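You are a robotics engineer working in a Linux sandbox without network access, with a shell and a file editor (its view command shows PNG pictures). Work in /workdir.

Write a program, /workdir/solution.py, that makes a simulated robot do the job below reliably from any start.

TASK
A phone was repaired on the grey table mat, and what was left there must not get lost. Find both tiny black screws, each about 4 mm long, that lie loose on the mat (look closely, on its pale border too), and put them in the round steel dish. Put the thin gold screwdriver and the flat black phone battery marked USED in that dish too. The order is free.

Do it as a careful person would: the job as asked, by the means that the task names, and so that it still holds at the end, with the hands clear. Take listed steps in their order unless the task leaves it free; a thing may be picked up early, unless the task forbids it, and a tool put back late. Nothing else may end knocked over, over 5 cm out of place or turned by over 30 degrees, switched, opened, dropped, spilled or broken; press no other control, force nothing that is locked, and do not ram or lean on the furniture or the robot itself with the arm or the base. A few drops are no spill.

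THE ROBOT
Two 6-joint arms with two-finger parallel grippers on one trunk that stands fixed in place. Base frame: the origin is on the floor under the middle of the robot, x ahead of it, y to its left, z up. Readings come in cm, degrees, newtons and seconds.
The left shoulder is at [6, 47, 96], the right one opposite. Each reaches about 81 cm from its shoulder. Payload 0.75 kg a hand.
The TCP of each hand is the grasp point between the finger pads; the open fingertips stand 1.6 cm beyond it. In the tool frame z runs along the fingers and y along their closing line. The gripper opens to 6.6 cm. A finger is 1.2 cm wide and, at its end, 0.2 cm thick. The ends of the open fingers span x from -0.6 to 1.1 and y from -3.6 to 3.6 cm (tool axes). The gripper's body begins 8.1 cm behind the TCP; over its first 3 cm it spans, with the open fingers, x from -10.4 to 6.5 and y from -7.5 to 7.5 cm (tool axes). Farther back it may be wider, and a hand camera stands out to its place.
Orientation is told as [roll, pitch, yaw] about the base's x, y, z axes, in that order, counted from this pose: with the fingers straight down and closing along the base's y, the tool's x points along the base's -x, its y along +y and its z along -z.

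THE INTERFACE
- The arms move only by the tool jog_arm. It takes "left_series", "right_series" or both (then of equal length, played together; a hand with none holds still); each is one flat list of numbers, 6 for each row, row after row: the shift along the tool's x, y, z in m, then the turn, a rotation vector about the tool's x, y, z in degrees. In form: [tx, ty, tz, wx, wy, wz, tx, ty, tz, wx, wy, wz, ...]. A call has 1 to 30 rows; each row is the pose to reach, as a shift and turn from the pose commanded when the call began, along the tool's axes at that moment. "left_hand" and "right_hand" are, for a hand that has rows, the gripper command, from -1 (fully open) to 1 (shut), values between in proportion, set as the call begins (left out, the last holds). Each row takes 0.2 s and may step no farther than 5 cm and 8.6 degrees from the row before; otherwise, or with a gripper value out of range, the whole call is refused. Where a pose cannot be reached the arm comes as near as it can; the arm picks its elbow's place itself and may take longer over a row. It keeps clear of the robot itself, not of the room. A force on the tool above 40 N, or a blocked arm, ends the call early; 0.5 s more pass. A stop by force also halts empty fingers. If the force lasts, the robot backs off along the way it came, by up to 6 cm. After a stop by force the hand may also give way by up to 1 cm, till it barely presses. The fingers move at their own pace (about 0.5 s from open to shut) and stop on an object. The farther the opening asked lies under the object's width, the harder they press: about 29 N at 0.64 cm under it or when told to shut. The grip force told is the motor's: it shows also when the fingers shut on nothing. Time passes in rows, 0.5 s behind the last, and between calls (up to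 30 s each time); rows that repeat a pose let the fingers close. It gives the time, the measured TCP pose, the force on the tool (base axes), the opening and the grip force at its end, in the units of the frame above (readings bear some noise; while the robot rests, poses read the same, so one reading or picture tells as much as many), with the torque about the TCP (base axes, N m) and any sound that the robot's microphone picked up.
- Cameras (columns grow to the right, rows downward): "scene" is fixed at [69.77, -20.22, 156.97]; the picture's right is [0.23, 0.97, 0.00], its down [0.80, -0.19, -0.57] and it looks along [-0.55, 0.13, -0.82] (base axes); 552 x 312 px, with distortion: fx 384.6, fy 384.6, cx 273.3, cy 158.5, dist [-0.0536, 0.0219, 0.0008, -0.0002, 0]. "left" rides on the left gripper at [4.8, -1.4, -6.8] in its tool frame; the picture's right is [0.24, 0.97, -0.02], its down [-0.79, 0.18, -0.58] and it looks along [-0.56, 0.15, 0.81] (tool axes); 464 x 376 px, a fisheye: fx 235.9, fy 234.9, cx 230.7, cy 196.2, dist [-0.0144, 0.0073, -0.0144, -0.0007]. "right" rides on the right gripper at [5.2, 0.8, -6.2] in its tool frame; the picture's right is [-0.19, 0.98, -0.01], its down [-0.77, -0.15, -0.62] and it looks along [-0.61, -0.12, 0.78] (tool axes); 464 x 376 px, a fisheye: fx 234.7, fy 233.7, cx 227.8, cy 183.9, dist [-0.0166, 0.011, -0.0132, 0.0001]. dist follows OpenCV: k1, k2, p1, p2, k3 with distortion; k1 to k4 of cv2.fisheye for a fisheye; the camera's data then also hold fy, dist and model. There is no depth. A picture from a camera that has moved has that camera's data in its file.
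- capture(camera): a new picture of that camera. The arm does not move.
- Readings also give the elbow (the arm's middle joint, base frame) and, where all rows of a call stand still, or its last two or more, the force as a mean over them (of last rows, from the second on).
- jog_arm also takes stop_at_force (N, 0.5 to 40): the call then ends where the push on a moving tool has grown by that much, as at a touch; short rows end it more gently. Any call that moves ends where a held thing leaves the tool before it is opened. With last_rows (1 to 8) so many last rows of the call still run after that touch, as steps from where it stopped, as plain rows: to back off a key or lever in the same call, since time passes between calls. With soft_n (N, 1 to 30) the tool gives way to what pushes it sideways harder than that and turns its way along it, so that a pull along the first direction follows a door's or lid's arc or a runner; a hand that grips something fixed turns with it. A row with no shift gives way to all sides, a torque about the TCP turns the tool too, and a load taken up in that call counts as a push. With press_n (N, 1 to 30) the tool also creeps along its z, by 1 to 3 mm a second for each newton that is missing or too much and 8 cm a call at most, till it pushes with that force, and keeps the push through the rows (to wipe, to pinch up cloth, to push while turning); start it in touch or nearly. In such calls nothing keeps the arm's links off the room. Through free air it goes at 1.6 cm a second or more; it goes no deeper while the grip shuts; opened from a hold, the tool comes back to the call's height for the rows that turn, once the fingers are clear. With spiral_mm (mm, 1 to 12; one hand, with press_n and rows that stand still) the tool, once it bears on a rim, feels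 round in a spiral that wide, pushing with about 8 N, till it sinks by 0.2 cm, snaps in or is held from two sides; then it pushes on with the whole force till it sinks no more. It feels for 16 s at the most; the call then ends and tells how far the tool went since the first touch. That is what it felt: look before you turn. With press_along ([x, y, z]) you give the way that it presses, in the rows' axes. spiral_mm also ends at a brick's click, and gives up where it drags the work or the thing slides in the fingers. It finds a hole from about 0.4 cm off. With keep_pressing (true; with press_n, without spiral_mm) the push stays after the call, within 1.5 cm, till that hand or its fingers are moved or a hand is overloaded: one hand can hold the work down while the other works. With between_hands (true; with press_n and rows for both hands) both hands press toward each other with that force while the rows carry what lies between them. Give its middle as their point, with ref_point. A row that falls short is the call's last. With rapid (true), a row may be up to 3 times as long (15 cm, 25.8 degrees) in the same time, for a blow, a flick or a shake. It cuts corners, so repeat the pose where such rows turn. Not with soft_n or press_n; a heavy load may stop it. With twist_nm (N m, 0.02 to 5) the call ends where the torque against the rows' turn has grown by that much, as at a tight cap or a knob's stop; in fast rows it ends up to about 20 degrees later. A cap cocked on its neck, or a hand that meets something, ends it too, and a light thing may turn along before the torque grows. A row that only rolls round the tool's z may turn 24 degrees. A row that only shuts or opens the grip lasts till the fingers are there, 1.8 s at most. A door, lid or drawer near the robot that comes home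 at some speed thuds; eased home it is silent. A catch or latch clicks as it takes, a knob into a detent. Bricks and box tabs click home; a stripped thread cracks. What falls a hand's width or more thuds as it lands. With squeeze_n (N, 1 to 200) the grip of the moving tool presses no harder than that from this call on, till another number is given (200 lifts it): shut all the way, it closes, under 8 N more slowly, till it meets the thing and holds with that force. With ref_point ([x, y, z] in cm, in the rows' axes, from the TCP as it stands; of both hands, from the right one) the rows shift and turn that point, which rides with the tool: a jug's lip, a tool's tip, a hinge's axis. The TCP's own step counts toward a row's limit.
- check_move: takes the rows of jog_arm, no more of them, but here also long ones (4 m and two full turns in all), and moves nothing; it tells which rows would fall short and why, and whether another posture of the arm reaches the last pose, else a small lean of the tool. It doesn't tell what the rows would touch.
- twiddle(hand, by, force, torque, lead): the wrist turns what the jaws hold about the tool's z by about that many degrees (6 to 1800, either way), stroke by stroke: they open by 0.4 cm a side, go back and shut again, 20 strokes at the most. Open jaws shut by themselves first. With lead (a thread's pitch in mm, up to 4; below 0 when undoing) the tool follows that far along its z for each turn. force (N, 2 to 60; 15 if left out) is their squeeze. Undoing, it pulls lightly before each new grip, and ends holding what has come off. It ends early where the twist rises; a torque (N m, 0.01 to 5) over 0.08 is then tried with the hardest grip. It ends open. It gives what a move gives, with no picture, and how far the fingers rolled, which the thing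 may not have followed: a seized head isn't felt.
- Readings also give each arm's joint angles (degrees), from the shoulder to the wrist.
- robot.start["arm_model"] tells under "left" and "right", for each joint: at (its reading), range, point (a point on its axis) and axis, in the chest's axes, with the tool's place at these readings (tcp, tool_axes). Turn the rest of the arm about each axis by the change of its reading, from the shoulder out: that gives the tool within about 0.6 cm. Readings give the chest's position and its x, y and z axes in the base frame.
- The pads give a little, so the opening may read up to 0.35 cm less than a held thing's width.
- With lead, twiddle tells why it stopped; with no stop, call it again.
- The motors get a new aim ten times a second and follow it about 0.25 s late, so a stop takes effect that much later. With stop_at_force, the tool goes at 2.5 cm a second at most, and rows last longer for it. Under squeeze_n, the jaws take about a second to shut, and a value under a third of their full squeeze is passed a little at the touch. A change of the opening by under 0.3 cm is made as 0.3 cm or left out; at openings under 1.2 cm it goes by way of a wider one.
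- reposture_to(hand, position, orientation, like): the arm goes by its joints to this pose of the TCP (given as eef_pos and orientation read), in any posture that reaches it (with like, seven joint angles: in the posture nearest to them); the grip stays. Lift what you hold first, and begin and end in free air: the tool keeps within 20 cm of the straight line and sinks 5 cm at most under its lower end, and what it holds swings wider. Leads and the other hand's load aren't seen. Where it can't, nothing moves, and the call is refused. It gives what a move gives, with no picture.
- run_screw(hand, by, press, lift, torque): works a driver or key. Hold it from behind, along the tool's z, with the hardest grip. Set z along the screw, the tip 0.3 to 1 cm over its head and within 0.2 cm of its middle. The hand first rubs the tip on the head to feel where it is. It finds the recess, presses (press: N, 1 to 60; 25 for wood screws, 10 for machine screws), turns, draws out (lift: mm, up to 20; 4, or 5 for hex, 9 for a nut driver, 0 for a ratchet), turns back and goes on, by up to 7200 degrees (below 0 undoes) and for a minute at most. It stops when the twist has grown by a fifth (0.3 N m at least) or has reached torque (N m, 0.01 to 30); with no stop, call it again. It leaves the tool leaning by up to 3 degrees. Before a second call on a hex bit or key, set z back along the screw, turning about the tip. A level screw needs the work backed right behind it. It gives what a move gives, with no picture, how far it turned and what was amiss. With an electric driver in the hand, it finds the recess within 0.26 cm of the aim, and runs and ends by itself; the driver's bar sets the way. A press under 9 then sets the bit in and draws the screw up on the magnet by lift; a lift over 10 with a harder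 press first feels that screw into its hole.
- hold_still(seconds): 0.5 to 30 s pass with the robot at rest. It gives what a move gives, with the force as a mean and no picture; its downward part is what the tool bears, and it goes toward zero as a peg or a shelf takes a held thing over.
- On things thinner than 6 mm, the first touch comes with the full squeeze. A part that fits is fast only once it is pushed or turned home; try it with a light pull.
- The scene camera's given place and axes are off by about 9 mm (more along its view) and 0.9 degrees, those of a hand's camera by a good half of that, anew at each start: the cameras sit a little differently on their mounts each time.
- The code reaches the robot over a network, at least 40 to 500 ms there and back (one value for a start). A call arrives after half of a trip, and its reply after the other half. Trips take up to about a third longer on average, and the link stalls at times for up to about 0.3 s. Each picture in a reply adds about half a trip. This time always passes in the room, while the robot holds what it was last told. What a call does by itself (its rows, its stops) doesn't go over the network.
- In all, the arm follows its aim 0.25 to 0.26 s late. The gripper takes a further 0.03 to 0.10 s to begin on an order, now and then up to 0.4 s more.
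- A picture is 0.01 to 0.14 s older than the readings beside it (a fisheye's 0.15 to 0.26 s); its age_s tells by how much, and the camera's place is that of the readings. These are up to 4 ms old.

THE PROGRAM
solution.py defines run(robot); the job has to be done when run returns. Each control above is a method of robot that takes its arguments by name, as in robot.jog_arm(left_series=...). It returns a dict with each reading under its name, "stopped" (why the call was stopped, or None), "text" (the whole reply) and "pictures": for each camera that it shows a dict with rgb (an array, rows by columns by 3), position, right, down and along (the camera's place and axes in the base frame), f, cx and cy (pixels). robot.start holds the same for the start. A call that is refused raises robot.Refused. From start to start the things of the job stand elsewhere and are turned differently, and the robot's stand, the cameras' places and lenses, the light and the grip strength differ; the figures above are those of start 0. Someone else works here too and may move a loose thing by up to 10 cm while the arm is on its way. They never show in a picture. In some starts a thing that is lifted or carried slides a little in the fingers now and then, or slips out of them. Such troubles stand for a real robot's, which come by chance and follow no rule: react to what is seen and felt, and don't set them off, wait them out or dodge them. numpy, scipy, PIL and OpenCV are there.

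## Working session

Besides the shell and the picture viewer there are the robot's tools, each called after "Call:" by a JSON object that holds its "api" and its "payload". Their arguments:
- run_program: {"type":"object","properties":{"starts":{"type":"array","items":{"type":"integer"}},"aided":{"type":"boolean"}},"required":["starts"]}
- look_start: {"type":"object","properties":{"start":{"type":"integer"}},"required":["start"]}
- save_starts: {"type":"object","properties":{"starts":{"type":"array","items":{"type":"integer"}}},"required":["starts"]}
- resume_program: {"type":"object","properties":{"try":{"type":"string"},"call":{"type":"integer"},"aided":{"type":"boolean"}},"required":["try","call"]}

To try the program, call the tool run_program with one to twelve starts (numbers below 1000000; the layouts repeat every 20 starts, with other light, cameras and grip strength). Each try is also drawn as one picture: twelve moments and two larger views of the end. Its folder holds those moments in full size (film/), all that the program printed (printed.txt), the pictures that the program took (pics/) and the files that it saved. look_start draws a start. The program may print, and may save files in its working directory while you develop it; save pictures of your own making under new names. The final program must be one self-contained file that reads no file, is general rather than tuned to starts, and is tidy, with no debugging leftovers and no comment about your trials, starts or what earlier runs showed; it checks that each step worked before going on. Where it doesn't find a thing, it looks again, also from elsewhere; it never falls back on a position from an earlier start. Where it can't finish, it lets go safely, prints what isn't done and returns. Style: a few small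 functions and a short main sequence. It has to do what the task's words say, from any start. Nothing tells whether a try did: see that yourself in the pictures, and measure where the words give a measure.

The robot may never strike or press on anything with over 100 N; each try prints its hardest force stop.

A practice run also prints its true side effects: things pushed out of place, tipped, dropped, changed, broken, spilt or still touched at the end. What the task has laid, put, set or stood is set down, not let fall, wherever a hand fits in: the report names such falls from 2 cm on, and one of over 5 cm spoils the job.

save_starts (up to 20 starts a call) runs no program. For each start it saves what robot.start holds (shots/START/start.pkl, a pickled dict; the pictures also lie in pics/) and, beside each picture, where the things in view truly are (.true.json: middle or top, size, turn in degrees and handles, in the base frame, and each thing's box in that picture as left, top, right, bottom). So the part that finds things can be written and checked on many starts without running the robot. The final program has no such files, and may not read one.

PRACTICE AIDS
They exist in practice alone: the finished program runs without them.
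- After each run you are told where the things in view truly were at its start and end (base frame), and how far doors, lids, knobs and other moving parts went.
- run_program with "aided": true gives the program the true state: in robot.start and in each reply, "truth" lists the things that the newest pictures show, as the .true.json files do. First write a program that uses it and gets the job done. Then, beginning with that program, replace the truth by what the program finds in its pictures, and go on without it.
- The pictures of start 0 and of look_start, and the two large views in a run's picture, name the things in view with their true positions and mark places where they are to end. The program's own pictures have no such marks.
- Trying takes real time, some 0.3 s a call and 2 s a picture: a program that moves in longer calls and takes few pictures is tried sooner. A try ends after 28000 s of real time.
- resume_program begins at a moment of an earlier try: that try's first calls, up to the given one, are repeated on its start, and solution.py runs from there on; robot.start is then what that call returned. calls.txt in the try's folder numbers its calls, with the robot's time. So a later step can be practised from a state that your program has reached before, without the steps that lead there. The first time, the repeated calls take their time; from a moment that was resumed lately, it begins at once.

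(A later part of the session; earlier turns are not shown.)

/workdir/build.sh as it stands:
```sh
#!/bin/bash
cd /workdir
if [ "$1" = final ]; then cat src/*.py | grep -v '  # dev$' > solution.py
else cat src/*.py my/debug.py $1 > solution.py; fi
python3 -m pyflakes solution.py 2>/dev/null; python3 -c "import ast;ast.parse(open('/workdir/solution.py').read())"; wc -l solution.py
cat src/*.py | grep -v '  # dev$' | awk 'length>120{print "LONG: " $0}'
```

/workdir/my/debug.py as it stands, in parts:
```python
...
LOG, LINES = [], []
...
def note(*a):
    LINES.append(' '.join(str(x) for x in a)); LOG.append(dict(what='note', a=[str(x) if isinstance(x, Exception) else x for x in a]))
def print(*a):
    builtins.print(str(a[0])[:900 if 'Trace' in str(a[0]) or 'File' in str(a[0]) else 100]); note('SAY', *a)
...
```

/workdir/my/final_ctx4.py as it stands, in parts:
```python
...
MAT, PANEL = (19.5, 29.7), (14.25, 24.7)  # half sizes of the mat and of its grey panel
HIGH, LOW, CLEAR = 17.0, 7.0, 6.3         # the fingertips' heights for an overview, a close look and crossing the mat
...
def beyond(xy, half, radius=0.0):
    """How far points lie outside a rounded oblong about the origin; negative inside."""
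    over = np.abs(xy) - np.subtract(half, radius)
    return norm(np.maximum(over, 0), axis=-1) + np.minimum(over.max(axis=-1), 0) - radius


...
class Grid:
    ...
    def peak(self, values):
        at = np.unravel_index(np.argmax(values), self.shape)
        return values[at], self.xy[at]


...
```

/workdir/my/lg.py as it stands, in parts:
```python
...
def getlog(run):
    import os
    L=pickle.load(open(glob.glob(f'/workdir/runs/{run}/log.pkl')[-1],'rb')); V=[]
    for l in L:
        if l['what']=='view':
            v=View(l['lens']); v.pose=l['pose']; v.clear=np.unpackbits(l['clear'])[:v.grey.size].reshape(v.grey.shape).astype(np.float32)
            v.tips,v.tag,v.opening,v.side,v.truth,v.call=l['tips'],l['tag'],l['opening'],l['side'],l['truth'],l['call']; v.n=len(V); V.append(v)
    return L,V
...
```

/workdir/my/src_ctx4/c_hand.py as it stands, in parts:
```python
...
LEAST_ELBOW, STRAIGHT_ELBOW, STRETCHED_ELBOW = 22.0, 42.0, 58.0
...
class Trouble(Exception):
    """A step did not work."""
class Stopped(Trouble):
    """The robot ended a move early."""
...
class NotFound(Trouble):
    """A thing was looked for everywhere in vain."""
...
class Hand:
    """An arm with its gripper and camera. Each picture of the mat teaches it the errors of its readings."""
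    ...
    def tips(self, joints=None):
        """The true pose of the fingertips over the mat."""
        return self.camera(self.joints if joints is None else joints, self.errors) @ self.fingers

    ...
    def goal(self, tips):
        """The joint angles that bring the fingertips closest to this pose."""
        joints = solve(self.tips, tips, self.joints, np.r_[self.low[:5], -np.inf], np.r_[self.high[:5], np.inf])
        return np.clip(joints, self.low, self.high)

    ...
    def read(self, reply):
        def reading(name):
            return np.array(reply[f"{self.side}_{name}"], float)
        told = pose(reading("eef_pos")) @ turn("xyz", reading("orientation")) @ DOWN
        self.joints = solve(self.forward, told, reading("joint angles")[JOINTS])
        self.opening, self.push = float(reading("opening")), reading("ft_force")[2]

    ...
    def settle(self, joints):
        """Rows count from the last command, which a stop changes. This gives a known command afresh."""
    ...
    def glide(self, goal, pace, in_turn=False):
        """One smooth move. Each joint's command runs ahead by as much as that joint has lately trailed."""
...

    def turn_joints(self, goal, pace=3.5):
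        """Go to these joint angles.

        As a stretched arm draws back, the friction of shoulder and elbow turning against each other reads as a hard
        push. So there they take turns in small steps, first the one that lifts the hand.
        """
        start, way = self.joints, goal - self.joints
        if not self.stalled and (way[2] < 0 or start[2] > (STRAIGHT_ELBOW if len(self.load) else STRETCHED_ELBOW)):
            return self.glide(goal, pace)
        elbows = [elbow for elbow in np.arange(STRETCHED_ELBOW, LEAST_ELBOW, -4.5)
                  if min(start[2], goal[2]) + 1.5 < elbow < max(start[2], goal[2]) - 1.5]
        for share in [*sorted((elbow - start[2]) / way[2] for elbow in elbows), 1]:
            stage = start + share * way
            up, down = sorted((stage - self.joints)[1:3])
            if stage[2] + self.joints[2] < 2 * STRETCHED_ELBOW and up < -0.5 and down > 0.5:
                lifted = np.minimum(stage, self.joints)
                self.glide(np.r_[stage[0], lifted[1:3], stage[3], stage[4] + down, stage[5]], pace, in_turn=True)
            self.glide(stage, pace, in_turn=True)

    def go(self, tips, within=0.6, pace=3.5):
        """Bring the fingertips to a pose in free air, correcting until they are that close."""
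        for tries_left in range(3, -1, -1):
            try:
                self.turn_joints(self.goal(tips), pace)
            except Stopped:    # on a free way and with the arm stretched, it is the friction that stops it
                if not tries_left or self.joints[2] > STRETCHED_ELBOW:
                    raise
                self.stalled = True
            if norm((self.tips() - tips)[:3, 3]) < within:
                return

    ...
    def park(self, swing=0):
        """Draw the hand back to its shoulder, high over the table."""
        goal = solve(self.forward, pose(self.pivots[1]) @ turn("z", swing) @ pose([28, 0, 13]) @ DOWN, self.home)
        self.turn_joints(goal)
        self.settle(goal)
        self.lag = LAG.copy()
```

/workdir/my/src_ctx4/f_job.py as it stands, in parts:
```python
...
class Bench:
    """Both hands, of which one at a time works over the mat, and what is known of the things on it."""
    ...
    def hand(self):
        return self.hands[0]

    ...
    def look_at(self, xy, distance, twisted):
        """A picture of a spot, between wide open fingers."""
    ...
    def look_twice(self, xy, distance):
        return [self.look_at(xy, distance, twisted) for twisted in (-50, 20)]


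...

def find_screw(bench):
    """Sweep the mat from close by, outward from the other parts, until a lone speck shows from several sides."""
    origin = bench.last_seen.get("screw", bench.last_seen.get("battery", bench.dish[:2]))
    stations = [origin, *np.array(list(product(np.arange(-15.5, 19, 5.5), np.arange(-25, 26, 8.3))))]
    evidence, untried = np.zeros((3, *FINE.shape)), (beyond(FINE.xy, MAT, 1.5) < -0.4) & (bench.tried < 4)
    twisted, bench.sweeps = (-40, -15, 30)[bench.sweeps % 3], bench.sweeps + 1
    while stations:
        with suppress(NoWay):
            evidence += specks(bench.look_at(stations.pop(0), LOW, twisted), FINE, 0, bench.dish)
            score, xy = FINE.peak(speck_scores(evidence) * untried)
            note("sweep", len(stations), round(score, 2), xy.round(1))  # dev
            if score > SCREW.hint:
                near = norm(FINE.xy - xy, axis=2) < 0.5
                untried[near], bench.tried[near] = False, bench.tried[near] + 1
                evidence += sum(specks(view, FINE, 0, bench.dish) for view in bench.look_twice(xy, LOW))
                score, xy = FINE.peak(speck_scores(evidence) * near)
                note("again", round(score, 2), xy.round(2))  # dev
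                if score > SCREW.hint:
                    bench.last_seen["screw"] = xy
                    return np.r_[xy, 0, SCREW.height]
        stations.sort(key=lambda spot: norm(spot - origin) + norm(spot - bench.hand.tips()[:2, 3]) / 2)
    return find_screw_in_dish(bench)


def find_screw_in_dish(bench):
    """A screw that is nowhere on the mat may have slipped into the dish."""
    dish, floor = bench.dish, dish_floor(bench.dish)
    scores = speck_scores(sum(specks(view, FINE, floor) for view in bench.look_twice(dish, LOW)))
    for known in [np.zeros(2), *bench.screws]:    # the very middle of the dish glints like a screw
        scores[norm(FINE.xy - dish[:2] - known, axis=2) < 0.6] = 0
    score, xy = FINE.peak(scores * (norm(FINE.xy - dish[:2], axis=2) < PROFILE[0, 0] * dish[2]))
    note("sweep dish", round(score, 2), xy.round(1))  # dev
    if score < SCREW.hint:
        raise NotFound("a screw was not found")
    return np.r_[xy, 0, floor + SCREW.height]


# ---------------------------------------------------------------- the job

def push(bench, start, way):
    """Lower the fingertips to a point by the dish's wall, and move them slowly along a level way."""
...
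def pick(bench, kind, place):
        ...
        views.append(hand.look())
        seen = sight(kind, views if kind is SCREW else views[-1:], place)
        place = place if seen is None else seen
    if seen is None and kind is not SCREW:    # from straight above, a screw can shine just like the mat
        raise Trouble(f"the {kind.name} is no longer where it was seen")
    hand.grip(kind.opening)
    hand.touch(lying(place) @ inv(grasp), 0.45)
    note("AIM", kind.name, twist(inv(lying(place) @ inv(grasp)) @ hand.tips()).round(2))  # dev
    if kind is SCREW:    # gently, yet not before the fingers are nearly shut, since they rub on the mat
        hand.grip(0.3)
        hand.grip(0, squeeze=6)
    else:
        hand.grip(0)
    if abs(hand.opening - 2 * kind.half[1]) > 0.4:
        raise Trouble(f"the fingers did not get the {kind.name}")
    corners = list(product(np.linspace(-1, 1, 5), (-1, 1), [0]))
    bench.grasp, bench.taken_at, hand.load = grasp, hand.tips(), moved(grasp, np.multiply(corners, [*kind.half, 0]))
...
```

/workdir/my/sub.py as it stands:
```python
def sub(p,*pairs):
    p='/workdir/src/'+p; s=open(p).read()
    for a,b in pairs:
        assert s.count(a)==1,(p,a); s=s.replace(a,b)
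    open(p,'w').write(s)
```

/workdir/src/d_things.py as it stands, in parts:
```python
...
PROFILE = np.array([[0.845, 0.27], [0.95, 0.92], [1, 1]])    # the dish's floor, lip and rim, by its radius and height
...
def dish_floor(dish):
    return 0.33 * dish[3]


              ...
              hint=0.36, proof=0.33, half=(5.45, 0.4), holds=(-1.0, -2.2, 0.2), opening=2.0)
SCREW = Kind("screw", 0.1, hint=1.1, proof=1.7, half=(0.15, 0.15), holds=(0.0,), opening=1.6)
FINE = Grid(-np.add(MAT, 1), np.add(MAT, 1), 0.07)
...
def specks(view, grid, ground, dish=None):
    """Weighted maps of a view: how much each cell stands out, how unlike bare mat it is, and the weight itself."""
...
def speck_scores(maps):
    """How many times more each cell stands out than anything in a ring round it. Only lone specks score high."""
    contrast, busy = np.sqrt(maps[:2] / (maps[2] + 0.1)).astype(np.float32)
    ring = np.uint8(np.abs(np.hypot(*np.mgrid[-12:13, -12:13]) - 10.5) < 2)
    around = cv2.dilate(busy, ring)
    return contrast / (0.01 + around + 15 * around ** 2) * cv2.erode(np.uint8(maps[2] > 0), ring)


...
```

```bash
cd /workdir/my && python3 - <<'E'
from sub import sub
sub('d_things.py',("hint=1.1, proof=1.7","hint=1.35, proof=1.7"))
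s=open('/workdir/src/f_job.py').read()
a=s.index("def find_screw(bench)"); b=s.index("# ---------------------------------------------------------------- the job")
s=s[:a]+'''def find_screw(bench):
    """Sweep the mat from close by, outward from the other parts, until a lone speck shows from several sides."""
    origin = bench.last_seen.get("screw", bench.last_seen.get("battery", bench.dish[:2]))
    stations = [origin, *np.array(list(product(np.arange(-15.5, 19, 5.5), np.arange(-25, 26, 8.3))))]
    evidence, on_mat = np.zeros((3, *FINE.shape)), beyond(FINE.xy, MAT, 4.0) < -0.4
    twisted, bench.sweeps = (-40, -15, 30)[bench.sweeps % 3], bench.sweeps + 1
    while stations:
        with suppress(NoWay):
            evidence += specks(bench.look_at(stations.pop(0), LOW, twisted), FINE, 0, bench.dish)
            score, xy = FINE.peak(speck_scores(evidence) * on_mat * (bench.tried < 5))
            note("sweep", len(stations), round(score, 2), xy.round(1))  # dev
            if score > SCREW.hint:
                near = norm(FINE.xy - xy, axis=2) < 0.5
                bench.tried += near
                evidence += sum(specks(view, FINE, 0, bench.dish) for view in bench.look_twice(xy, LOW))
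                score, xy = FINE.peak(speck_scores(evidence) * near)
                note("again", round(score, 2), xy.round(2))  # dev
                if score > SCREW.proof:
                    bench.last_seen["screw"] = xy
                    return np.r_[xy, 0, SCREW.height]
        stations.sort(key=lambda spot: norm(spot - origin) + norm(spot - bench.hand.tips()[:2, 3]) / 2)
    return find_screw_in_dish(bench)


def find_screw_in_dish(bench):
    """A screw that is nowhere on the mat may have slipped into the dish, where glints are no sign of clutter."""
    dish, floor = bench.dish, dish_floor(bench.dish)
    views = bench.look_twice(dish[:2] + [0, 2], LOW) + bench.look_twice(dish[:2] - [0, 2], LOW)
    contrast, _, weight = sum(specks(view, FINE, floor) for view in views)
    from_wall = PROFILE[0, 0] * dish[2] - norm(FINE.xy - dish[:2], axis=2)
    contrast[from_wall < 0.3] = 0
    for known in [np.zeros(2), *bench.screws]:    # the very middle of the dish looks like a screw
        contrast[norm(FINE.xy - dish[:2] - known, axis=2) < 0.6] = 0
    score, xy = FINE.peak(speck_scores(np.array([contrast, contrast, weight])) * (from_wall > 0.4))
    note("sweep dish", round(score, 2), xy.round(1))  # dev
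    if score < 1.4 * SCREW.proof:
        raise NotFound("a screw was not found")
    return np.r_[xy, 0, floor + SCREW.height]


'''+s[b:]
open('/workdir/src/f_job.py','w').write(s)
sub('f_job.py',("""    if kind is SCREW:    # gently,""","""    if hand.tips()[2, 3] > place[3] + 0.4:
        raise Trouble(f"the fingers came down on something beside the {kind.name}")
    if kind is SCREW:    # gently,"""))
sub('c_hand.py',
('''    def go(self, tips, within=0.6, pace=3.5):
        """Bring the fingertips to a pose in free air, correcting until they are that close."""
        for tries_left in range(3, -1, -1):
            try:
                self.turn_joints(self.goal(tips), pace)
            except Stopped:    # on a free way and with the arm stretched, it is the friction that stops it
                if not tries_left or self.joints[2] > STRETCHED_ELBOW:
                    raise
                self.stalled = True
            if norm''','''    def travel(self, goal, pace=3.5):
        """Go to these joint angles through free air, and go on if friction stops the stretched arm."""
        for tries_left in range(5, -1, -1):
            try:
                return self.turn_joints(goal, pace)
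            except Stopped:
                if not tries_left or self.joints[2] > STRETCHED_ELBOW:
                    raise
                self.stalled = True

    def go(self, tips, within=0.6, pace=3.5):
        """Bring the fingertips to a pose in free air, correcting until they are that close."""
        for _ in range(4):
            self.travel(self.goal(tips), pace)
            if norm'''),
("        self.turn_joints(goal)\n        self.settle(goal)","        self.travel(goal)\n        self.settle(goal)"),
("def turn_joints(self, goal, pace=3.5)","def turn_joints(self, goal, pace)"))
E
cat > x3.py <<'E'

def sheared(self, goal, pace, d):
    start, way = self.joints, goal - self.joints
    elbows = [elbow for elbow in np.arange(STRETCHED_ELBOW, LEAST_ELBOW, -4.5) if min(start[2], goal[2]) + 1.5 < elbow < max(start[2], goal[2]) - 1.5]
    for share in [*sorted((elbow - start[2]) / way[2] for elbow in elbows), 1]:
        stage = start + share * way
        up, down = sorted((stage - self.joints)[1:3])
        if stage[2] + self.joints[2] < 2 * STRETCHED_ELBOW and up < -0.5 and down > 0.5:
            lifted = np.minimum(stage, self.joints) - d
            self.glide(np.r_[stage[0], lifted[1:3], stage[3], stage[4] + down + 2 * d, stage[5]], pace, in_turn=True)
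        self.glide(stage, pace, in_turn=True)
def repost(self, goal, pace):
    self.settle(goal)
    if abs(self.joints - goal).max() > 5: raise Stopped('rep')
def _run(robot):
    bench = Bench(robot); bench.hands[0].park(); hand = bench.hands[1]; home = hand.joints.copy()
    for name, f in dict(now=Hand.turn_joints, shear=lambda s, g, p: sheared(s, g, p, 1.0), direct=Hand.glide, repost=repost).items():
        Hand.turn_joints = f; out = []
        for _ in range(6 if name in ('now', 'shear') else 2):
            n = sum(l.startswith('STOP') for l in LINES); note(name)
            try: hand.park(); ok = ''
            except Stopped as e: ok = 'X'
            out.append(str(sum(l.startswith('STOP') for l in LINES) - n) + ok)
            with suppress(Stopped): hand.glide(home, 3.5)
        print(f'{name} {out}')
E
cd .. && ./build.sh my/x3.py
```

```text
1163 solution.py
```

Call:
{"api": "run_program", "payload": {"starts": [55], "aided": true}}

```text
start 55: the program ran to its end; ended at 496 s after 238 calls; force stops 10, the hardest at 41 N; side effects: none; picture: runs/023_start55/film.png
truly, at the start (base frame, cm): steel parts dish middle [50.8, -59.1, 78.6], turned -86.0 degrees; precision screwdriver middle [64.5, -44.3, 76.7], turned -136.0 degrees; used phone battery middle [40.9, -72.3, 76.5], turned -125.0 degrees
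truly, at the end (base frame, cm): steel parts dish middle [50.8, -59.1, 78.6], turned -86.0 degrees; precision screwdriver middle [64.5, -44.3, 76.7], turned -136.0 degrees; used phone battery middle [40.9, -72.3, 76.5], turned -125.0 degrees
now ['0', '2', '0', '0', '0', '1']
shear ['0', '0', '0', '0', '0', '1']
direct ['2', '2']
repost ['1', '1']
```

```bash
cd /workdir && ./build.sh
```

```text
1138 solution.py
```

Call:
{"api": "run_program", "payload": {"starts": [55,59,23,20,40], "aided": true}}

```text
start 55: the program ran to its end; ended at 364 s after 261 calls; force stops 0; side effects: none; picture: runs/024_start55/film.png
truly, at the start (base frame, cm): steel parts dish middle [50.8, -59.1, 78.6], turned -86.0 degrees; precision screwdriver middle [64.5, -44.3, 76.7], turned -136.0 degrees; used phone battery middle [40.9, -72.3, 76.5], turned -125.0 degrees
truly, at the end (base frame, cm): steel parts dish middle [50.8, -59.1, 78.6], turned -87.0 degrees; precision screwdriver middle [51.4, -58.8, 78.5], turned -75.0 degrees; used phone battery middle [51.0, -59.2, 78.0], turned -106.0 degrees
truly, parts that move: red glasses left arm turns from 0 (shut) to 84 (open) degrees: -0 at the start, -0 to -0 on the way, -0 at the end; red glasses right arm turns from 0 (shut) to 84 (open) degrees: -0 at the start, -0 to -0 on the way, -0 at the end; black glasses left arm turns from 0 (shut) to 84 (open) degrees: -0 at the start, -0 to -0 on the way, -0 at the end; black glasses right arm turns from 0 (shut) to 84 (open) degrees: -0 at the start, -0 to -0 on the way, -0 at the end; screwdriver swivel cap turns from 0 (shut) to 360 (open) degrees: -0 at the start, -0 to -0 on the way, -0 at the end; phone volume rocker turns from 0 (shut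) to 3 (open) degrees: 0 at the start, 0 to 0 on the way, 0 at the end; phone power button slides from 0 (shut) to 1 (open) mm: -0 at the start, -0 to -0 on the way, -0 at the end; glasses case lid turns from 0 (shut) to 95 (open) degrees: -0 at the start, -0 to -0 on the way, -0 at the end
All four things are in the dish.

start 59: the program ran to its end; ended at 438 s after 289 calls; force stops 0; side effects: none; picture: runs/024_start59/film.png
truly, at the start (base frame, cm): steel parts dish middle [40.8, -6.9, 80.0], turned 14.0 degrees; precision screwdriver middle [35.5, 8.6, 78.3], turned -24.0 degrees; used phone battery middle [32.0, -24.9, 78.1], turned -33.0 degrees; screwdriver swivel cap middle [33.3, 3.6, 78.3], turned to -0.0 degrees (shut 0.0, open 360.0); table mat middle [45.6, -0.7, 77.8], turned -95.0 degrees; red glasses middle [46.1, 20.3, 79.9], turned -64.0 degrees; red glasses left arm middle [46.5, 20.1, 78.6], turned to -0.0 degrees (shut 0.0, open 84.0); red glasses right arm middle [46.3, 20.9, 78.4], turned to -0.0 degrees (shut 0.0, open 84.0); green phone middle [56.9, -4.9, 78.4], turned 173.0 degrees; black glasses middle [53.2, 18.1, 79.8], turned -51.0 degrees; black glasses left arm middle [53.7, 18.0, 78.5], turned to -0.0 degrees (shut 0.0, open 84.0); black glasses right arm middle [53.4, 18.8, 78.4], turned to -0.0 degrees (shut 0.0, open 84.0)
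truly, at the end (base frame, cm): steel parts dish middle [40.7, -6.8, 80.0], turned 13.0 degrees; precision screwdriver middle [41.0, -5.5, 80.0], turned -88.0 degrees; used phone battery middle [41.1, -6.4, 79.5], turned -41.0 degrees; red glasses middle [46.1, 20.3, 79.9], turned -64.0 degrees; red glasses right arm middle [46.3, 20.9, 78.4], turned to -0.0 degrees (shut 0.0, open 84.0); red glasses left arm middle [46.5, 20.1, 78.6], turned to -0.0 degrees (shut 0.0, open 84.0)
truly, parts that move: screwdriver swivel cap turns from 0 (shut) to 360 (open) degrees: -0 at the start, -10.6 to -0 on the way, -3.9 at the end; red glasses left arm turns from 0 (shut) to 84 (open) degrees: -0 at the start, -0 to -0 on the way, -0 at the end; red glasses right arm turns from 0 (shut) to 84 (open) degrees: -0 at the start, -0 to -0 on the way, -0 at the end; black glasses left arm turns from 0 (shut) to 84 (open) degrees: -0 at the start, -0 to -0 on the way, -0 at the end; black glasses right arm turns from 0 (shut) to 84 (open) degrees: -0 at the start, -0 to -0 on the way, -0 at the end; phone volume rocker turns from 0 (shut) to 3 (open) degrees: -0 at the start, -0 to -0 on the way, 0 at the end; phone power button slides from 0 (shut) to 1 (open) mm: -0 at the start, -0 to -0 on the way, -0 at the end; glasses case lid turns from 0 (shut) to 95 (open) degrees: -0 at the start, -0 to -0 on the way, -0 at the end
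the right hand has lost what it held
All four things are in the dish.

start 23: the program ran to its end; ended at 412 s after 254 calls; force stops 0; side effects: none; picture: runs/024_start23/film.png
truly, at the start (base frame, cm): steel parts dish middle [38.4, 3.4, 78.8], turned 93.0 degrees; precision screwdriver middle [30.5, 21.4, 77.0], turned 10.0 degrees; used phone battery middle [43.8, -10.5, 76.8], turned -6.0 degrees; screwdriver swivel cap middle [31.5, 16.0, 77.0], turned to -0.0 degrees (shut 0.0, open 360.0); table mat middle [41.0, 12.4, 76.5], turned -89.0 degrees; red glasses middle [39.2, 33.4, 78.4], turned -58.0 degrees; green phone middle [52.7, 9.5, 77.1], turned 179.0 degrees; red glasses left arm middle [39.6, 33.2, 77.2], turned to -0.0 degrees (shut 0.0, open 84.0); red glasses right arm middle [39.3, 34.0, 77.1], turned to -0.0 degrees (shut 0.0, open 84.0); black glasses middle [46.5, 31.9, 78.5], turned -45.0 degrees; black glasses left arm middle [47.1, 32.0, 77.2], turned to -0.0 degrees (shut 0.0, open 84.0); black glasses right arm middle [46.6, 32.7, 77.1], turned to -0.0 degrees (shut 0.0, open 84.0); charging plug middle [66.3, -8.9, 76.7], turned 93.0 degrees
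truly, at the end (base frame, cm): steel parts dish middle [38.5, 3.4, 78.8], turned 92.0 degrees; precision screwdriver middle [37.5, 4.3, 78.8], turned 37.0 degrees; used phone battery middle [38.1, 3.4, 78.2], turned -32.0 degrees; red glasses middle [39.2, 33.4, 78.4], turned -58.0 degrees; red glasses right arm middle [39.4, 34.0, 77.1], turned to -0.0 degrees (shut 0.0, open 84.0); red glasses left arm middle [39.6, 33.2, 77.2], turned to -0.0 degrees (shut 0.0, open 84.0); black glasses middle [46.5, 31.9, 78.5], turned -45.0 degrees; black glasses right arm middle [46.6, 32.7, 77.1], turned to -0.0 degrees (shut 0.0, open 84.0); black glasses left arm middle [47.1, 32.0, 77.2], turned to -0.0 degrees (shut 0.0, open 84.0); glasses case lid middle [63.5, 51.5, 79.7], turned to -0.0 degrees (shut 0.0, open 95.0); glasses case middle [63.6, 51.5, 77.4], turned -89.0 degrees
truly, parts that move: screwdriver swivel cap turns from 0 (shut) to 360 (open) degrees: -0 at the start, -0.9 to -0 on the way, -0.9 at the end; red glasses left arm turns from 0 (shut) to 84 (open) degrees: -0 at the start, -0 to -0 on the way, -0 at the end; red glasses right arm turns from 0 (shut) to 84 (open) degrees: -0 at the start, -0 to -0 on the way, -0 at the end; black glasses left arm turns from 0 (shut) to 84 (open) degrees: -0 at the start, -0 to -0 on the way, -0 at the end; black glasses right arm turns from 0 (shut) to 84 (open) degrees: -0 at the start, -0 to -0 on the way, -0 at the end; glasses case lid turns from 0 (shut) to 95 (open) degrees: -0 at the start, -0 to -0 on the way, -0 at the end; phone volume rocker turns from 0 (shut) to 3 (open) degrees: -0 at the start, -0 to -0 on the way, 0 at the end; phone power button slides from 0 (shut) to 1 (open) mm: -0 at the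 start, -0 to -0 on the way, -0 at the end
All four things are in the dish.

start 20: the program ran to its end; ended at 377 s after 263 calls; force stops 0; side effects: none; picture: runs/024_start20/film.png
truly, at the start (base frame, cm): steel parts dish middle [34.0, -8.2, 79.1], turned -139.0 degrees; precision screwdriver middle [35.7, 12.3, 77.2], turned 28.0 degrees; used phone battery middle [40.3, -24.0, 77.0], turned 77.0 degrees; table mat middle [44.2, 1.0, 76.7], turned -94.0 degrees; red glasses middle [44.3, 22.0, 78.7], turned -63.0 degrees; red glasses left arm middle [44.7, 21.8, 77.4], turned to -0.0 degrees (shut 0.0, open 84.0); green phone middle [55.5, -3.0, 77.3], turned 174.0 degrees; red glasses right arm middle [44.5, 22.6, 77.2], turned to -0.0 degrees (shut 0.0, open 84.0); black glasses middle [51.4, 19.9, 78.6], turned -50.0 degrees; black glasses left arm middle [52.0, 19.8, 77.4], turned to -0.0 degrees (shut 0.0, open 84.0); black glasses right arm middle [51.6, 20.6, 77.2], turned to -0.0 degrees (shut 0.0, open 84.0); charging plug middle [68.6, -29.1, 77.0], turned 30.0 degrees; white charging lead middle [74.6, -39.8, 77.2]
truly, at the end (base frame, cm): steel parts dish middle [34.0, -8.2, 79.1], turned -139.0 degrees; precision screwdriver middle [34.5, -7.5, 79.1], turned -93.0 degrees; used phone battery middle [34.6, -7.0, 78.5], turned 115.0 degrees; red glasses middle [44.3, 22.0, 78.7], turned -63.0 degrees; red glasses right arm middle [44.5, 22.6, 77.2], turned to -0.0 degrees (shut 0.0, open 84.0); red glasses left arm middle [44.7, 21.8, 77.4], turned to -0.0 degrees (shut 0.0, open 84.0); black glasses middle [51.4, 19.9, 78.6], turned -50.0 degrees; black glasses right arm middle [51.6, 20.6, 77.2],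 turned to -0.0 degrees (shut 0.0, open 84.0)
truly, parts that move: red glasses left arm turns from 0 (shut) to 84 (open) degrees: -0 at the start, -0 to -0 on the way, -0 at the end; red glasses right arm turns from 0 (shut) to 84 (open) degrees: -0 at the start, -0 to -0 on the way, -0 at the end; black glasses left arm turns from 0 (shut) to 84 (open) degrees: -0 at the start, -0 to -0 on the way, -0 at the end; black glasses right arm turns from 0 (shut) to 84 (open) degrees: -0 at the start, -0 to -0 on the way, -0 at the end; screwdriver swivel cap turns from 0 (shut) to 360 (open) degrees: 0 at the start, 0 to 0.4 on the way, 0.4 at the end; phone volume rocker turns from 0 (shut) to 3 (open) degrees: 0 at the start, 0 to 0 on the way, 0 at the end; phone power button slides from 0 (shut) to 1 (open) mm: -0 at the start, -0 to -0 on the way, -0 at the end; spray button slides from 0 (shut) to 5 (open) mm: -0 at the start, -0 to -0 on the way, -0 at the end
All four things are in the dish.

start 40: the program ran to its end; ended at 414 s after 250 calls; force stops 0; side effects: used phone battery was let fall 4 cm into its place; picture: runs/024_start40/film.png
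truly, at the start (base frame, cm): steel parts dish middle [34.0, -8.2, 79.1], turned -139.0 degrees; precision screwdriver middle [35.7, 12.3, 77.2], turned 28.0 degrees; used phone battery middle [40.3, -24.0, 77.0], turned 77.0 degrees; screwdriver swivel cap middle [38.3, 7.5, 77.2], turned to 0.0 degrees (shut 0.0, open 360.0); table mat middle [44.2, 1.0, 76.7], turned -94.0 degrees; red glasses middle [44.3, 22.0, 78.7], turned -63.0 degrees; red glasses left arm middle [44.7, 21.7, 77.4], turned to -0.0 degrees (shut 0.0, open 84.0); red glasses right arm middle [44.5, 22.6, 77.2], turned to -0.0 degrees (shut 0.0, open 84.0); black glasses middle [51.4, 19.9, 78.6], turned -50.0 degrees; green phone middle [55.5, -3.0, 77.3], turned 174.0 degrees; black glasses left arm middle [52.0, 19.8, 77.4], turned to -0.0 degrees (shut 0.0, open 84.0); black glasses right arm middle [51.6, 20.6, 77.2], turned to -0.0 degrees (shut 0.0, open 84.0); charging plug middle [68.6, -29.1, 77.0], turned 30.0 degrees; black pry stick middle [68.8, -8.9, 76.9], turned -108.0 degrees; new phone battery middle [73.1, 7.8, 76.8], turned -73.0 degrees
truly, at the end (base frame, cm): steel parts dish middle [34.0, -8.2, 79.1], turned -139.0 degrees; precision screwdriver middle [34.1, -7.0, 79.1], turned -91.0 degrees; used phone battery middle [35.1, -7.8, 78.5], turned 112.0 degrees; red glasses middle [44.3, 22.0, 78.7], turned -63.0 degrees; red glasses right arm middle [44.6, 22.6, 77.2], turned to -0.0 degrees (shut 0.0, open 84.0); red glasses left arm middle [44.8, 21.8, 77.4], turned to -0.0 degrees (shut 0.0, open 84.0); black glasses middle [51.5, 19.9, 78.6], turned -50.0 degrees; black glasses right arm middle [51.7, 20.6, 77.2], turned to -0.0 degrees (shut 0.0, open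 84.0)
truly, parts that move: screwdriver swivel cap turns from 0 (shut) to 360 (open) degrees: 0 at the start, -8.6 to 0 on the way, -8.6 at the end; red glasses left arm turns from 0 (shut) to 84 (open) degrees: -0 at the start, -0 to -0 on the way, -0 at the end; red glasses right arm turns from 0 (shut) to 84 (open) degrees: -0 at the start, -0 to -0 on the way, -0 at the end; black glasses left arm turns from 0 (shut) to 84 (open) degrees: -0 at the start, -0 to -0 on the way, -0 at the end; black glasses right arm turns from 0 (shut) to 84 (open) degrees: -0 at the start, -0 to -0 on the way, -0 at the end; phone volume rocker turns from 0 (shut) to 3 (open) degrees: 0 at the start, 0 to 0 on the way, 0 at the end; phone power button slides from 0 (shut) to 1 (open) mm: -0 at the start, -0 to -0 on the way, -0 at the end; glasses case lid turns from 0 (shut) to 95 (open) degrees: -0 at the start, -0 to -0 on the way, -0 at the end
the right hand has lost what it held
All four things are in the dish.
```

```bash
cd /workdir/my && python3 end.py 024; grep -h "SAY\|HELD\|STOP" ../runs/024_start59/trace.txt | cut -c1-120
```

```text
start20 views 50 F 30 sweep 9 [8.95, 2.11] speck 1.75 held [0.2, 0.2, 5.38, 0.69] aim 0.15 down 0.51 share 0.52 0.68 0.66   
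start23 views 51 F 30 sweep 9 [2.79, 3.23] speck 2.4 held [0.19, 0.19, 5.4, 0.69] aim 0.09 down 0.23 share 0.52 0.75 0.66   
start40 views 51 F 26 sweep 5 [3.19, 2.11] speck 4.2 held [0.16, 0.02, 5.38, 0.7] aim 0.31 down 0.52 share 0.53 0.39 0.77   
start55 views 50 F 33 sweep 9 [3.32, 9.88] speck 3.09 held [0.19, 0.22, 5.39, 0.71] aim 0.07 down 0.37 share 0.60 0.81 0.75   
start59 views 49 F 27 sweep 3 [6.4, 5.08] speck 8.51 held [0.18, 0.18, 5.4, 0.69] aim 0.13 down 0.58 share 0.54 0.89 0.70   
HELD screw 0.18
HELD screw 0.18
STOP jog_arm stopped in row 5 (right hand): the held thing left the tool; the commanded pose is now the measured one
SAY the right hand has lost what it held
HELD battery 5.4
HELD screwdriver 0.69
SAY All four things are in the dish.
```

View /workdir/my/a.png

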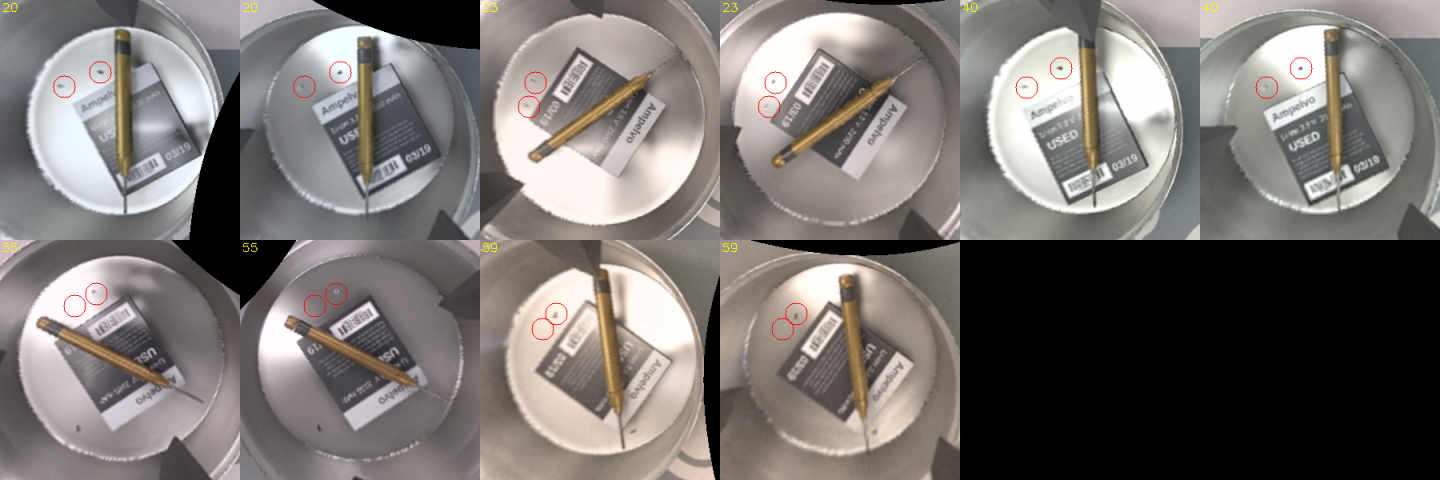

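```bash
cd /workdir/my && python3 - <<'E'
from lg import *
for run,s in (('024_start55',55),('024_start59',59)):
    L,V=getlog(run); last=None; n=-1; print(run)
    for l in L:
        if l['what']=='view':
            n+=1; S=[np.round(t['centre'],1).tolist() for t in (l['truth'] or []) if t['name']=='tiny screw']
            if S and S!=last: print('  view',n,S); last=S
        elif l['a'][0] in('PLACED','DOWN','HELD') and l['a'][1]=='screw' or l['a'][0]=='speck': print(*l['a'])
E
for s in 55 59; do grep -n -B6 -A4 "^DOWN screw" ../runs/024_start$s/trace.txt | cut -c1-150; done
```

```text
024_start55
  view 8 [[41.4, -56.1, 76.5]]
speck 1 0.468 27.1 [ -4.45 -18.08]
speck 2 0.543 3.58 [ -4.41 -18.15]
HELD screw 0.19
DOWN screw [-0.05  0.   -0.11  0.06 -0.4  -0.55] 0.22
speck 2 0.106 4.04 [-11.87 -11.56]
PLACED screw [-11.89 -11.51   1.56] [-11.92 -11.54  93.94   1.55]
  view 15 [[46.4, -58.4, 78.0], [41.4, -56.1, 76.5]]
  view 19 [[46.4, -58.4, 78.0]]
  view 21 [[46.4, -58.4, 78.0], [41.4, -56.1, 76.5]]
speck 1 0.237 16.15 [-16.98 -13.74]
speck 2 0.234 20.92 [-16.96 -13.74]
HELD screw 0.22
DOWN screw [ 0.06  0.01 -0.08  0.32 -0.29  0.29] 0.22
speck 2 0.116 3.09 [-12.73 -10.14]
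PLACED screw [-12.75 -10.23   1.53] [-12.71 -10.17   3.2    1.55]
  view 30 [[46.9, -56.9, 78.0]]
  view 38 [[51.7, -64.0, 77.9]]
  view 40 [[46.9, -56.9, 78.0]]
024_start59
  view 3 [[25.1, -25.8, 78.1]]
speck 1 0.253 11.42 [-14.88 -13.95]
speck 2 0.245 10.14 [-14.88 -14.02]
HELD screw 0.18
DOWN screw [ 0.06 -0.07 -0.05 -0.11 -0.01  0.43] 0.21
speck 2 0.127 9.86 [ -6.01 -10.31]
PLACED screw [ -6.03 -10.26   1.32] [ -5.98 -10.3   -6.46   1.37]
speck 1 0.129 10.7 [-18.03 -26.83]
speck 2 0.154 11.47 [-17.99 -26.84]
HELD screw 0.18
DOWN screw [ 0.11 -0.11 -0.06  0.76  0.12  0.24] 0.18
speck 2 0.193 8.51 [-6.93 -9.41]
PLACED screw [-7.09 -9.43  1.33] [  -6.94   -9.42 -111.42    1.37]
  view 38 [[37.6, -9.3, 79.4]]
  view 45 [[37.6, -9.3, 79.4], [45.4, -5.1, 79.4]]
  view 46 [[37.6, -9.3, 79.4]]
84-    call72 t116 r n1 [-11.96 -11.56   1.81] tilt 0 lag [ 0.03 -0.1  -0.08  0.19 -0.08 -0.  ] el 102 fz 5.4 F 7 op 0.22 
85-    call73 t117 r n1 [-11.92 -11.55   1.72] tilt 0 lag [ 0.04 -0.06 -0.08  0.18 -0.02  0.02] el 102 fz 6.7 F 7 op 0.22 
86-    call74 t118 r n1 [-11.93 -11.55   1.65] tilt 0 lag [ 0.05  0.02 -0.1   0.17 -0.08  0.03] el 102 fz 6.5 F 7 op 0.22 
87-    call75 t119 r n1 [-11.93 -11.51   1.57] tilt 0 lag [ 0.01  0.09 -0.12  0.17 -0.02  0.01] el 102 fz 8.1 F 8 op 0.22 
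88-    call76 t120 r n1 [-11.9  -11.5    1.56] tilt 0 lag [ 0.01  0.18 -0.02  0.17 -0.22  0.01] el 102 fz 9.6 F 10 op 0.22 
89-    call77 t120 r n1 [-11.89 -11.51   1.56] tilt 0 lag [ 0.02 -0.04 -0.04  0.17  0.03  0.02] el 102 fz 8.5 F 9 op 0.22 
90:DOWN screw [-0.05  0.   -0.11  0.06 -0.4  -0.55] 0.22
91-    call78 t122 r n2 [-11.78 -11.71   1.54] tilt 0 lag [ 0.23 -0.04 -0.09  0.43  0.08  0.06] el 102 fz 6.8 F 8 op 1.61 G
92-    call79 t123 r n5 [-12.11 -11.9    2.94] tilt 0 lag [ 0.09 -2.47 -0.21 -0.04 -0.25 -0.01] el 102 fz -9.6 F 10 op 1.61 
93-    call80 t125 r n6 [-11.77 -11.68   5.  ] tilt 0 lag [ 0.05 -2.56 -0.48  0.05 -0.15  0.04] el 101 fz -9.4 F 9 op 1.61 
94-  view13 call81 right m61 corr [ 0.02 -0.   -0.03] ff True
--
163-    call134 t192 r n1 [-12.92 -10.36   1.73] tilt 0 lag [ 0.09 -0.15 -0.17 -0.07 -0.18  0.01] el 102 fz 5.3 F 7 op 0.22 
164-    call135 t193 r n1 [-12.84 -10.32   1.67] tilt 0 lag [ 0.12 -0.08 -0.14 -0.07 -0.08  0.04] el 102 fz 6.1 F 6 op 0.22 
165-    call136 t194 r n1 [-12.82 -10.29   1.56] tilt 0 lag [ 0.1  -0.08 -0.13 -0.07  0.01  0.03] el 102 fz 7.1 F 7 op 0.22 
166-    call137 t194 r n1 [-12.79 -10.27   1.55] tilt 0 lag [ 0.1   0.06 -0.12 -0.07 -0.04 -0.06] el 102 fz 8.2 F 8 op 0.22 
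167-    call138 t195 r n1 [-12.76 -10.25   1.54] tilt 0 lag [ 0.1   0.22 -0.1  -0.07 -0.11 -0.06] el 102 fz 13.1 F 13 op 0.22 
168-    call139 t196 r n1 [-12.75 -10.23   1.53] tilt 0 lag [ 0.09  0.13 -0.06 -0.07 -0.06 -0.07] el 102 fz 13.1 F 14 op 0.22 
169:DOWN screw [ 0.06  0.01 -0.08  0.32 -0.29  0.29] 0.22
170-    call140 t197 r n2 [-12.61 -10.41   1.54] tilt 1 lag [ 0.29  0.1  -0.01  0.2  -0.1  -0.05] el 102 fz 8.8 F 11 op 1.61 G
171-    call141 t199 r n5 [-12.94 -10.74   2.59] tilt 1 lag [ 0.1  -2.65 -0.2   0.24  0.   -0.05] el 102 fz -8.8 F 9 op 1.61 
172-    call142 t200 r n4 [-13.03 -10.61   2.73] tilt 1 lag [ 0.09 -2.68 -0.17 -0.03 -0.31  0.16] el 102 fz -8.8 F 9 op 1.61 
173-    call143 t202 r n6 [-12.57 -10.41   5.08] tilt 1 lag [ 0.05 -2.46 -0.7   0.27  0.11 -0.23] el 101 fz -9.8 F 10 op 1.61 
--
297-    call242 t335 r n1 [-9.05 -9.35  2.34] tilt 1 lag [ 0.16 -0.32  0.25  0.05 -0.15  0.25] el 92 fz 5.7 F 7 op 0.71 
298-    call243 t336 r n1 [-9.09 -9.38  2.16] tilt 1 lag [ 0.17 -0.31  0.09  0.04  0.    0.27] el 92 fz 5.2 F 6 op 0.71 
299-    call244 t337 r n1 [-9.09 -9.37  2.11] tilt 1 lag [ 0.17 -0.24  0.13  0.03 -0.11  0.28] el 92 fz 7.3 F 8 op 0.71 
300-    call245 t338 r n1 [-9.07 -9.33  2.07] tilt 1 lag [ 0.16 -0.16  0.17 -0.03 -0.13  0.32] el 92 fz 8.9 F 9 op 0.71 
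301-    call246 t338 r n1 [-9.06 -9.32  2.05] tilt 1 lag [ 0.16 -0.06  0.21 -0.03 -0.28  0.32] el 92 fz 9.3 F 10 op 0.71 
302-    call247 t339 r n1 [-9.06 -9.32  2.04] tilt 1 lag [ 0.16 -0.29  0.17 -0.03 -0.    0.31] el 92 fz 4.6 F 5 op 0.71 
303:DOWN screwdriver [-0.15  0.08  0.37  0.39 -0.42  0.08] 0.71
304-    call248 t340 r n2 [-9.15 -9.39  1.89] tilt 0 lag [ 0.16 -0.42  0.06 -0.02  0.01  0.31] el 92 fz 4.0 F 8 op 2.01 G
305-    call249 t342 r n5 [-9.39 -9.39  3.33] tilt 0 lag [ 0.14 -2.77 -0.15  0.09 -0.33  0.13] el 92 fz -8.7 F 9 op 2.01 
306-    call250 t343 r n5 [-9.39 -9.46  4.75] tilt 0 lag [ 0.09 -2.72 -0.51 -0.07  0.27 -0.03] el 92 fz -9.1 F 9 op 2.01 
307-  view46 call251 right m33 corr [ 0.04  0.01 -0.02] ff True
79-    call64 t101 r n1 [ -6.13 -10.3    1.47] tilt 0 lag [-0.09 -0.08 -0.2  -0.05  0.   -0.21] el 80 fz 5.5 F 7 op 0.18 
80-    call65 t102 r n1 [ -6.09 -10.33   1.41] tilt 0 lag [-0.03 -0.09 -0.05 -0.05 -0.24 -0.15] el 80 fz 7.0 F 7 op 0.18 
81-    call66 t102 r n1 [ -6.07 -10.31   1.4 ] tilt 0 lag [-0.03  0.05 -0.06 -0.05 -0.26 -0.15] el 80 fz 7.0 F 7 op 0.21 
82-    call67 t103 r n1 [ -6.05 -10.29   1.38] tilt 0 lag [-0.03  0.16 -0.05 -0.04 -0.28 -0.15] el 80 fz 9.1 F 9 op 0.21 
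83-    call68 t104 r n1 [ -6.03 -10.26   1.33] tilt 0 lag [-0.03  0.23 -0.03 -0.04 -0.27 -0.16] el 80 fz 9.6 F 10 op 0.21 
84-    call69 t105 r n1 [ -6.03 -10.26   1.32] tilt 0 lag [-0.03 -0.03 -0.11 -0.04  0.06 -0.16] el 80 fz 8.3 F 9 op 0.21 
85:DOWN screw [ 0.06 -0.07 -0.05 -0.11 -0.01  0.43] 0.21
86-    call70 t107 r n2 [ -6.13 -10.14   1.34] tilt 0 lag [-0.12 -0.06 -0.01 -0.27 -0.   -0.14] el 80 fz 2.7 F 4 op 1.59 G
87-    call71 t109 r n5 [ -6.42 -10.52   2.13] tilt 1 lag [-0.12 -2.87 -0.57 -0.05  0.16 -0.2 ] el 80 fz -9.7 F 10 op 1.59 
88-    call72 t110 r n4 [ -6.13 -10.17   2.79] tilt 1 lag [-0.07 -2.91 -0.3  -0.09 -0.44  0.16] el 79 fz -7.2 F 9 op 1.59 
89-    call73 t112 r n6 [ -6.01 -10.05   4.89] tilt 0 lag [-0.03 -2.99 -0.32 -0.09  0.07 -0.01] el 78 fz -8.9 F 9 op 1.59 
--
142-    call116 t180 r n1 [-7.08 -9.42  1.64] tilt 1 lag [-0.12 -0.04 -0.1  -0.06 -0.21 -0.13] el 80 fz 5.0 F 6 op 0.18 
143-    call117 t180 r n1 [-7.09 -9.44  1.52] tilt 1 lag [-0.12  0.06 -0.29 -0.05 -0.02 -0.14] el 80 fz 6.1 F 8 op 0.18 
144-    call118 t181 r n1 [-7.1  -9.43  1.38] tilt 1 lag [-0.13  0.03 -0.3  -0.05  0.   -0.16] el 80 fz 6.3 F 8 op 0.18 
145-    call119 t182 r n1 [-7.1  -9.43  1.34] tilt 1 lag [-0.13  0.05 -0.16 -0.06 -0.26 -0.15] el 80 fz 8.0 F 8 op 0.18 
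146-    call120 t183 r n1 [-7.09 -9.43  1.34] tilt 1 lag [-0.12  0.22 -0.22 -0.05 -0.27 -0.14] el 80 fz 12.6 F 15 op 0.18 
147-    call121 t184 r n1 [-7.09 -9.43  1.33] tilt 1 lag [-0.12  0.07 -0.26 -0.05 -0.07 -0.15] el 80 fz 10.8 F 12 op 0.18 
148:DOWN screw [ 0.11 -0.11 -0.06  0.76  0.12  0.24] 0.18
149-    call122 t186 r n2 [-6.89 -9.55  1.36] tilt 1 lag [ 0.15  0.07 -0.2  -0.05 -0.14 -0.07] el 80 fz 1.4 F 2 op 1.59 G
150-    call123 t187 r n5 [ -7.07 -10.02   1.83] tilt 1 lag [-0.06 -2.6  -0.54 -0.18  0.51  0.13] el 80 fz -8.2 F 16 op 1.59 
151-    call124 t189 r n5 [-7.03 -9.89  2.26] tilt 1 lag [ 0.2  -2.79 -0.92 -0.07  0.09 -0.1 ] el 80 fz -9.6 F 10 op 1.59 
152-    call125 t190 r n4 [-6.92 -9.69  2.59] tilt 1 lag [ 0.18 -2.85 -0.75 -0.03 -0.03 -0.06] el 80 fz -8.8 F 9 op 1.59 
--
318-    call265 t400 l n1 [-5.3  -5.78  1.79] tilt 16 lag [-0.07 -0.04  0.09  0.51 -0.57 -0.3 ] el 55 fz 3.8 F 9 op 0.69 
319-    call266 t400 l n1 [-5.26 -5.82  1.8 ] tilt 16 lag [-0.03  0.06  0.11  0.42 -0.52 -0.31] el 55 fz 5.0 F 7 op 0.69 
320-    call267 t401 l n1 [-5.25 -5.85  1.79] tilt 16 lag [-0.02  0.14  0.16  0.36 -0.56 -0.27] el 55 fz 5.8 F 7 op 0.69 
321-    call268 t402 l n1 [-5.24 -5.88  1.78] tilt 16 lag [-0.05  0.28  0.06  0.42 -0.47 -0.3 ] el 55 fz 6.0 F 13 op 0.69 
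322-    call269 t403 l n1 [-5.21 -5.96  1.82] tilt 16 lag [-0.04  0.35  0.21  0.3  -0.52 -0.22] el 55 fz 7.2 F 7 op 0.69 
323-    call270 t404 l n1 [-5.21 -5.97  1.82] tilt 16 lag [-0.05  0.05  0.12  0.3  -0.12 -0.23] el 55 fz 4.9 F 10 op 0.69 
324:DOWN screwdriver [-0.14  0.02  0.58 -0.67 -0.59 -0.29] 0.69
325-    call271 t405 l n2 [-5.22 -6.06  1.89] tilt 16 lag [-0.18  0.03  0.27  0.59 -0.12 -0.25] el 55 fz 6.2 F 8 op 1.95 G
326-    call272 t407 l n5 [-5.19 -6.19  3.28] tilt 17 lag [-0.03 -2.47 -0.42  0.47  0.35  0.  ] el 54 fz -6.0 F 22 op 2.01 
327-    call273 t408 l n5 [-5.4  -5.94  4.64] tilt 16 lag [-0.02 -2.58 -0.65  0.4  -0.02  0.09] el 53 fz -9.8 F 10 op 2.01 
328-  view45 call274 left m48 corr [-0.02  0.02  0.02] ff True
```

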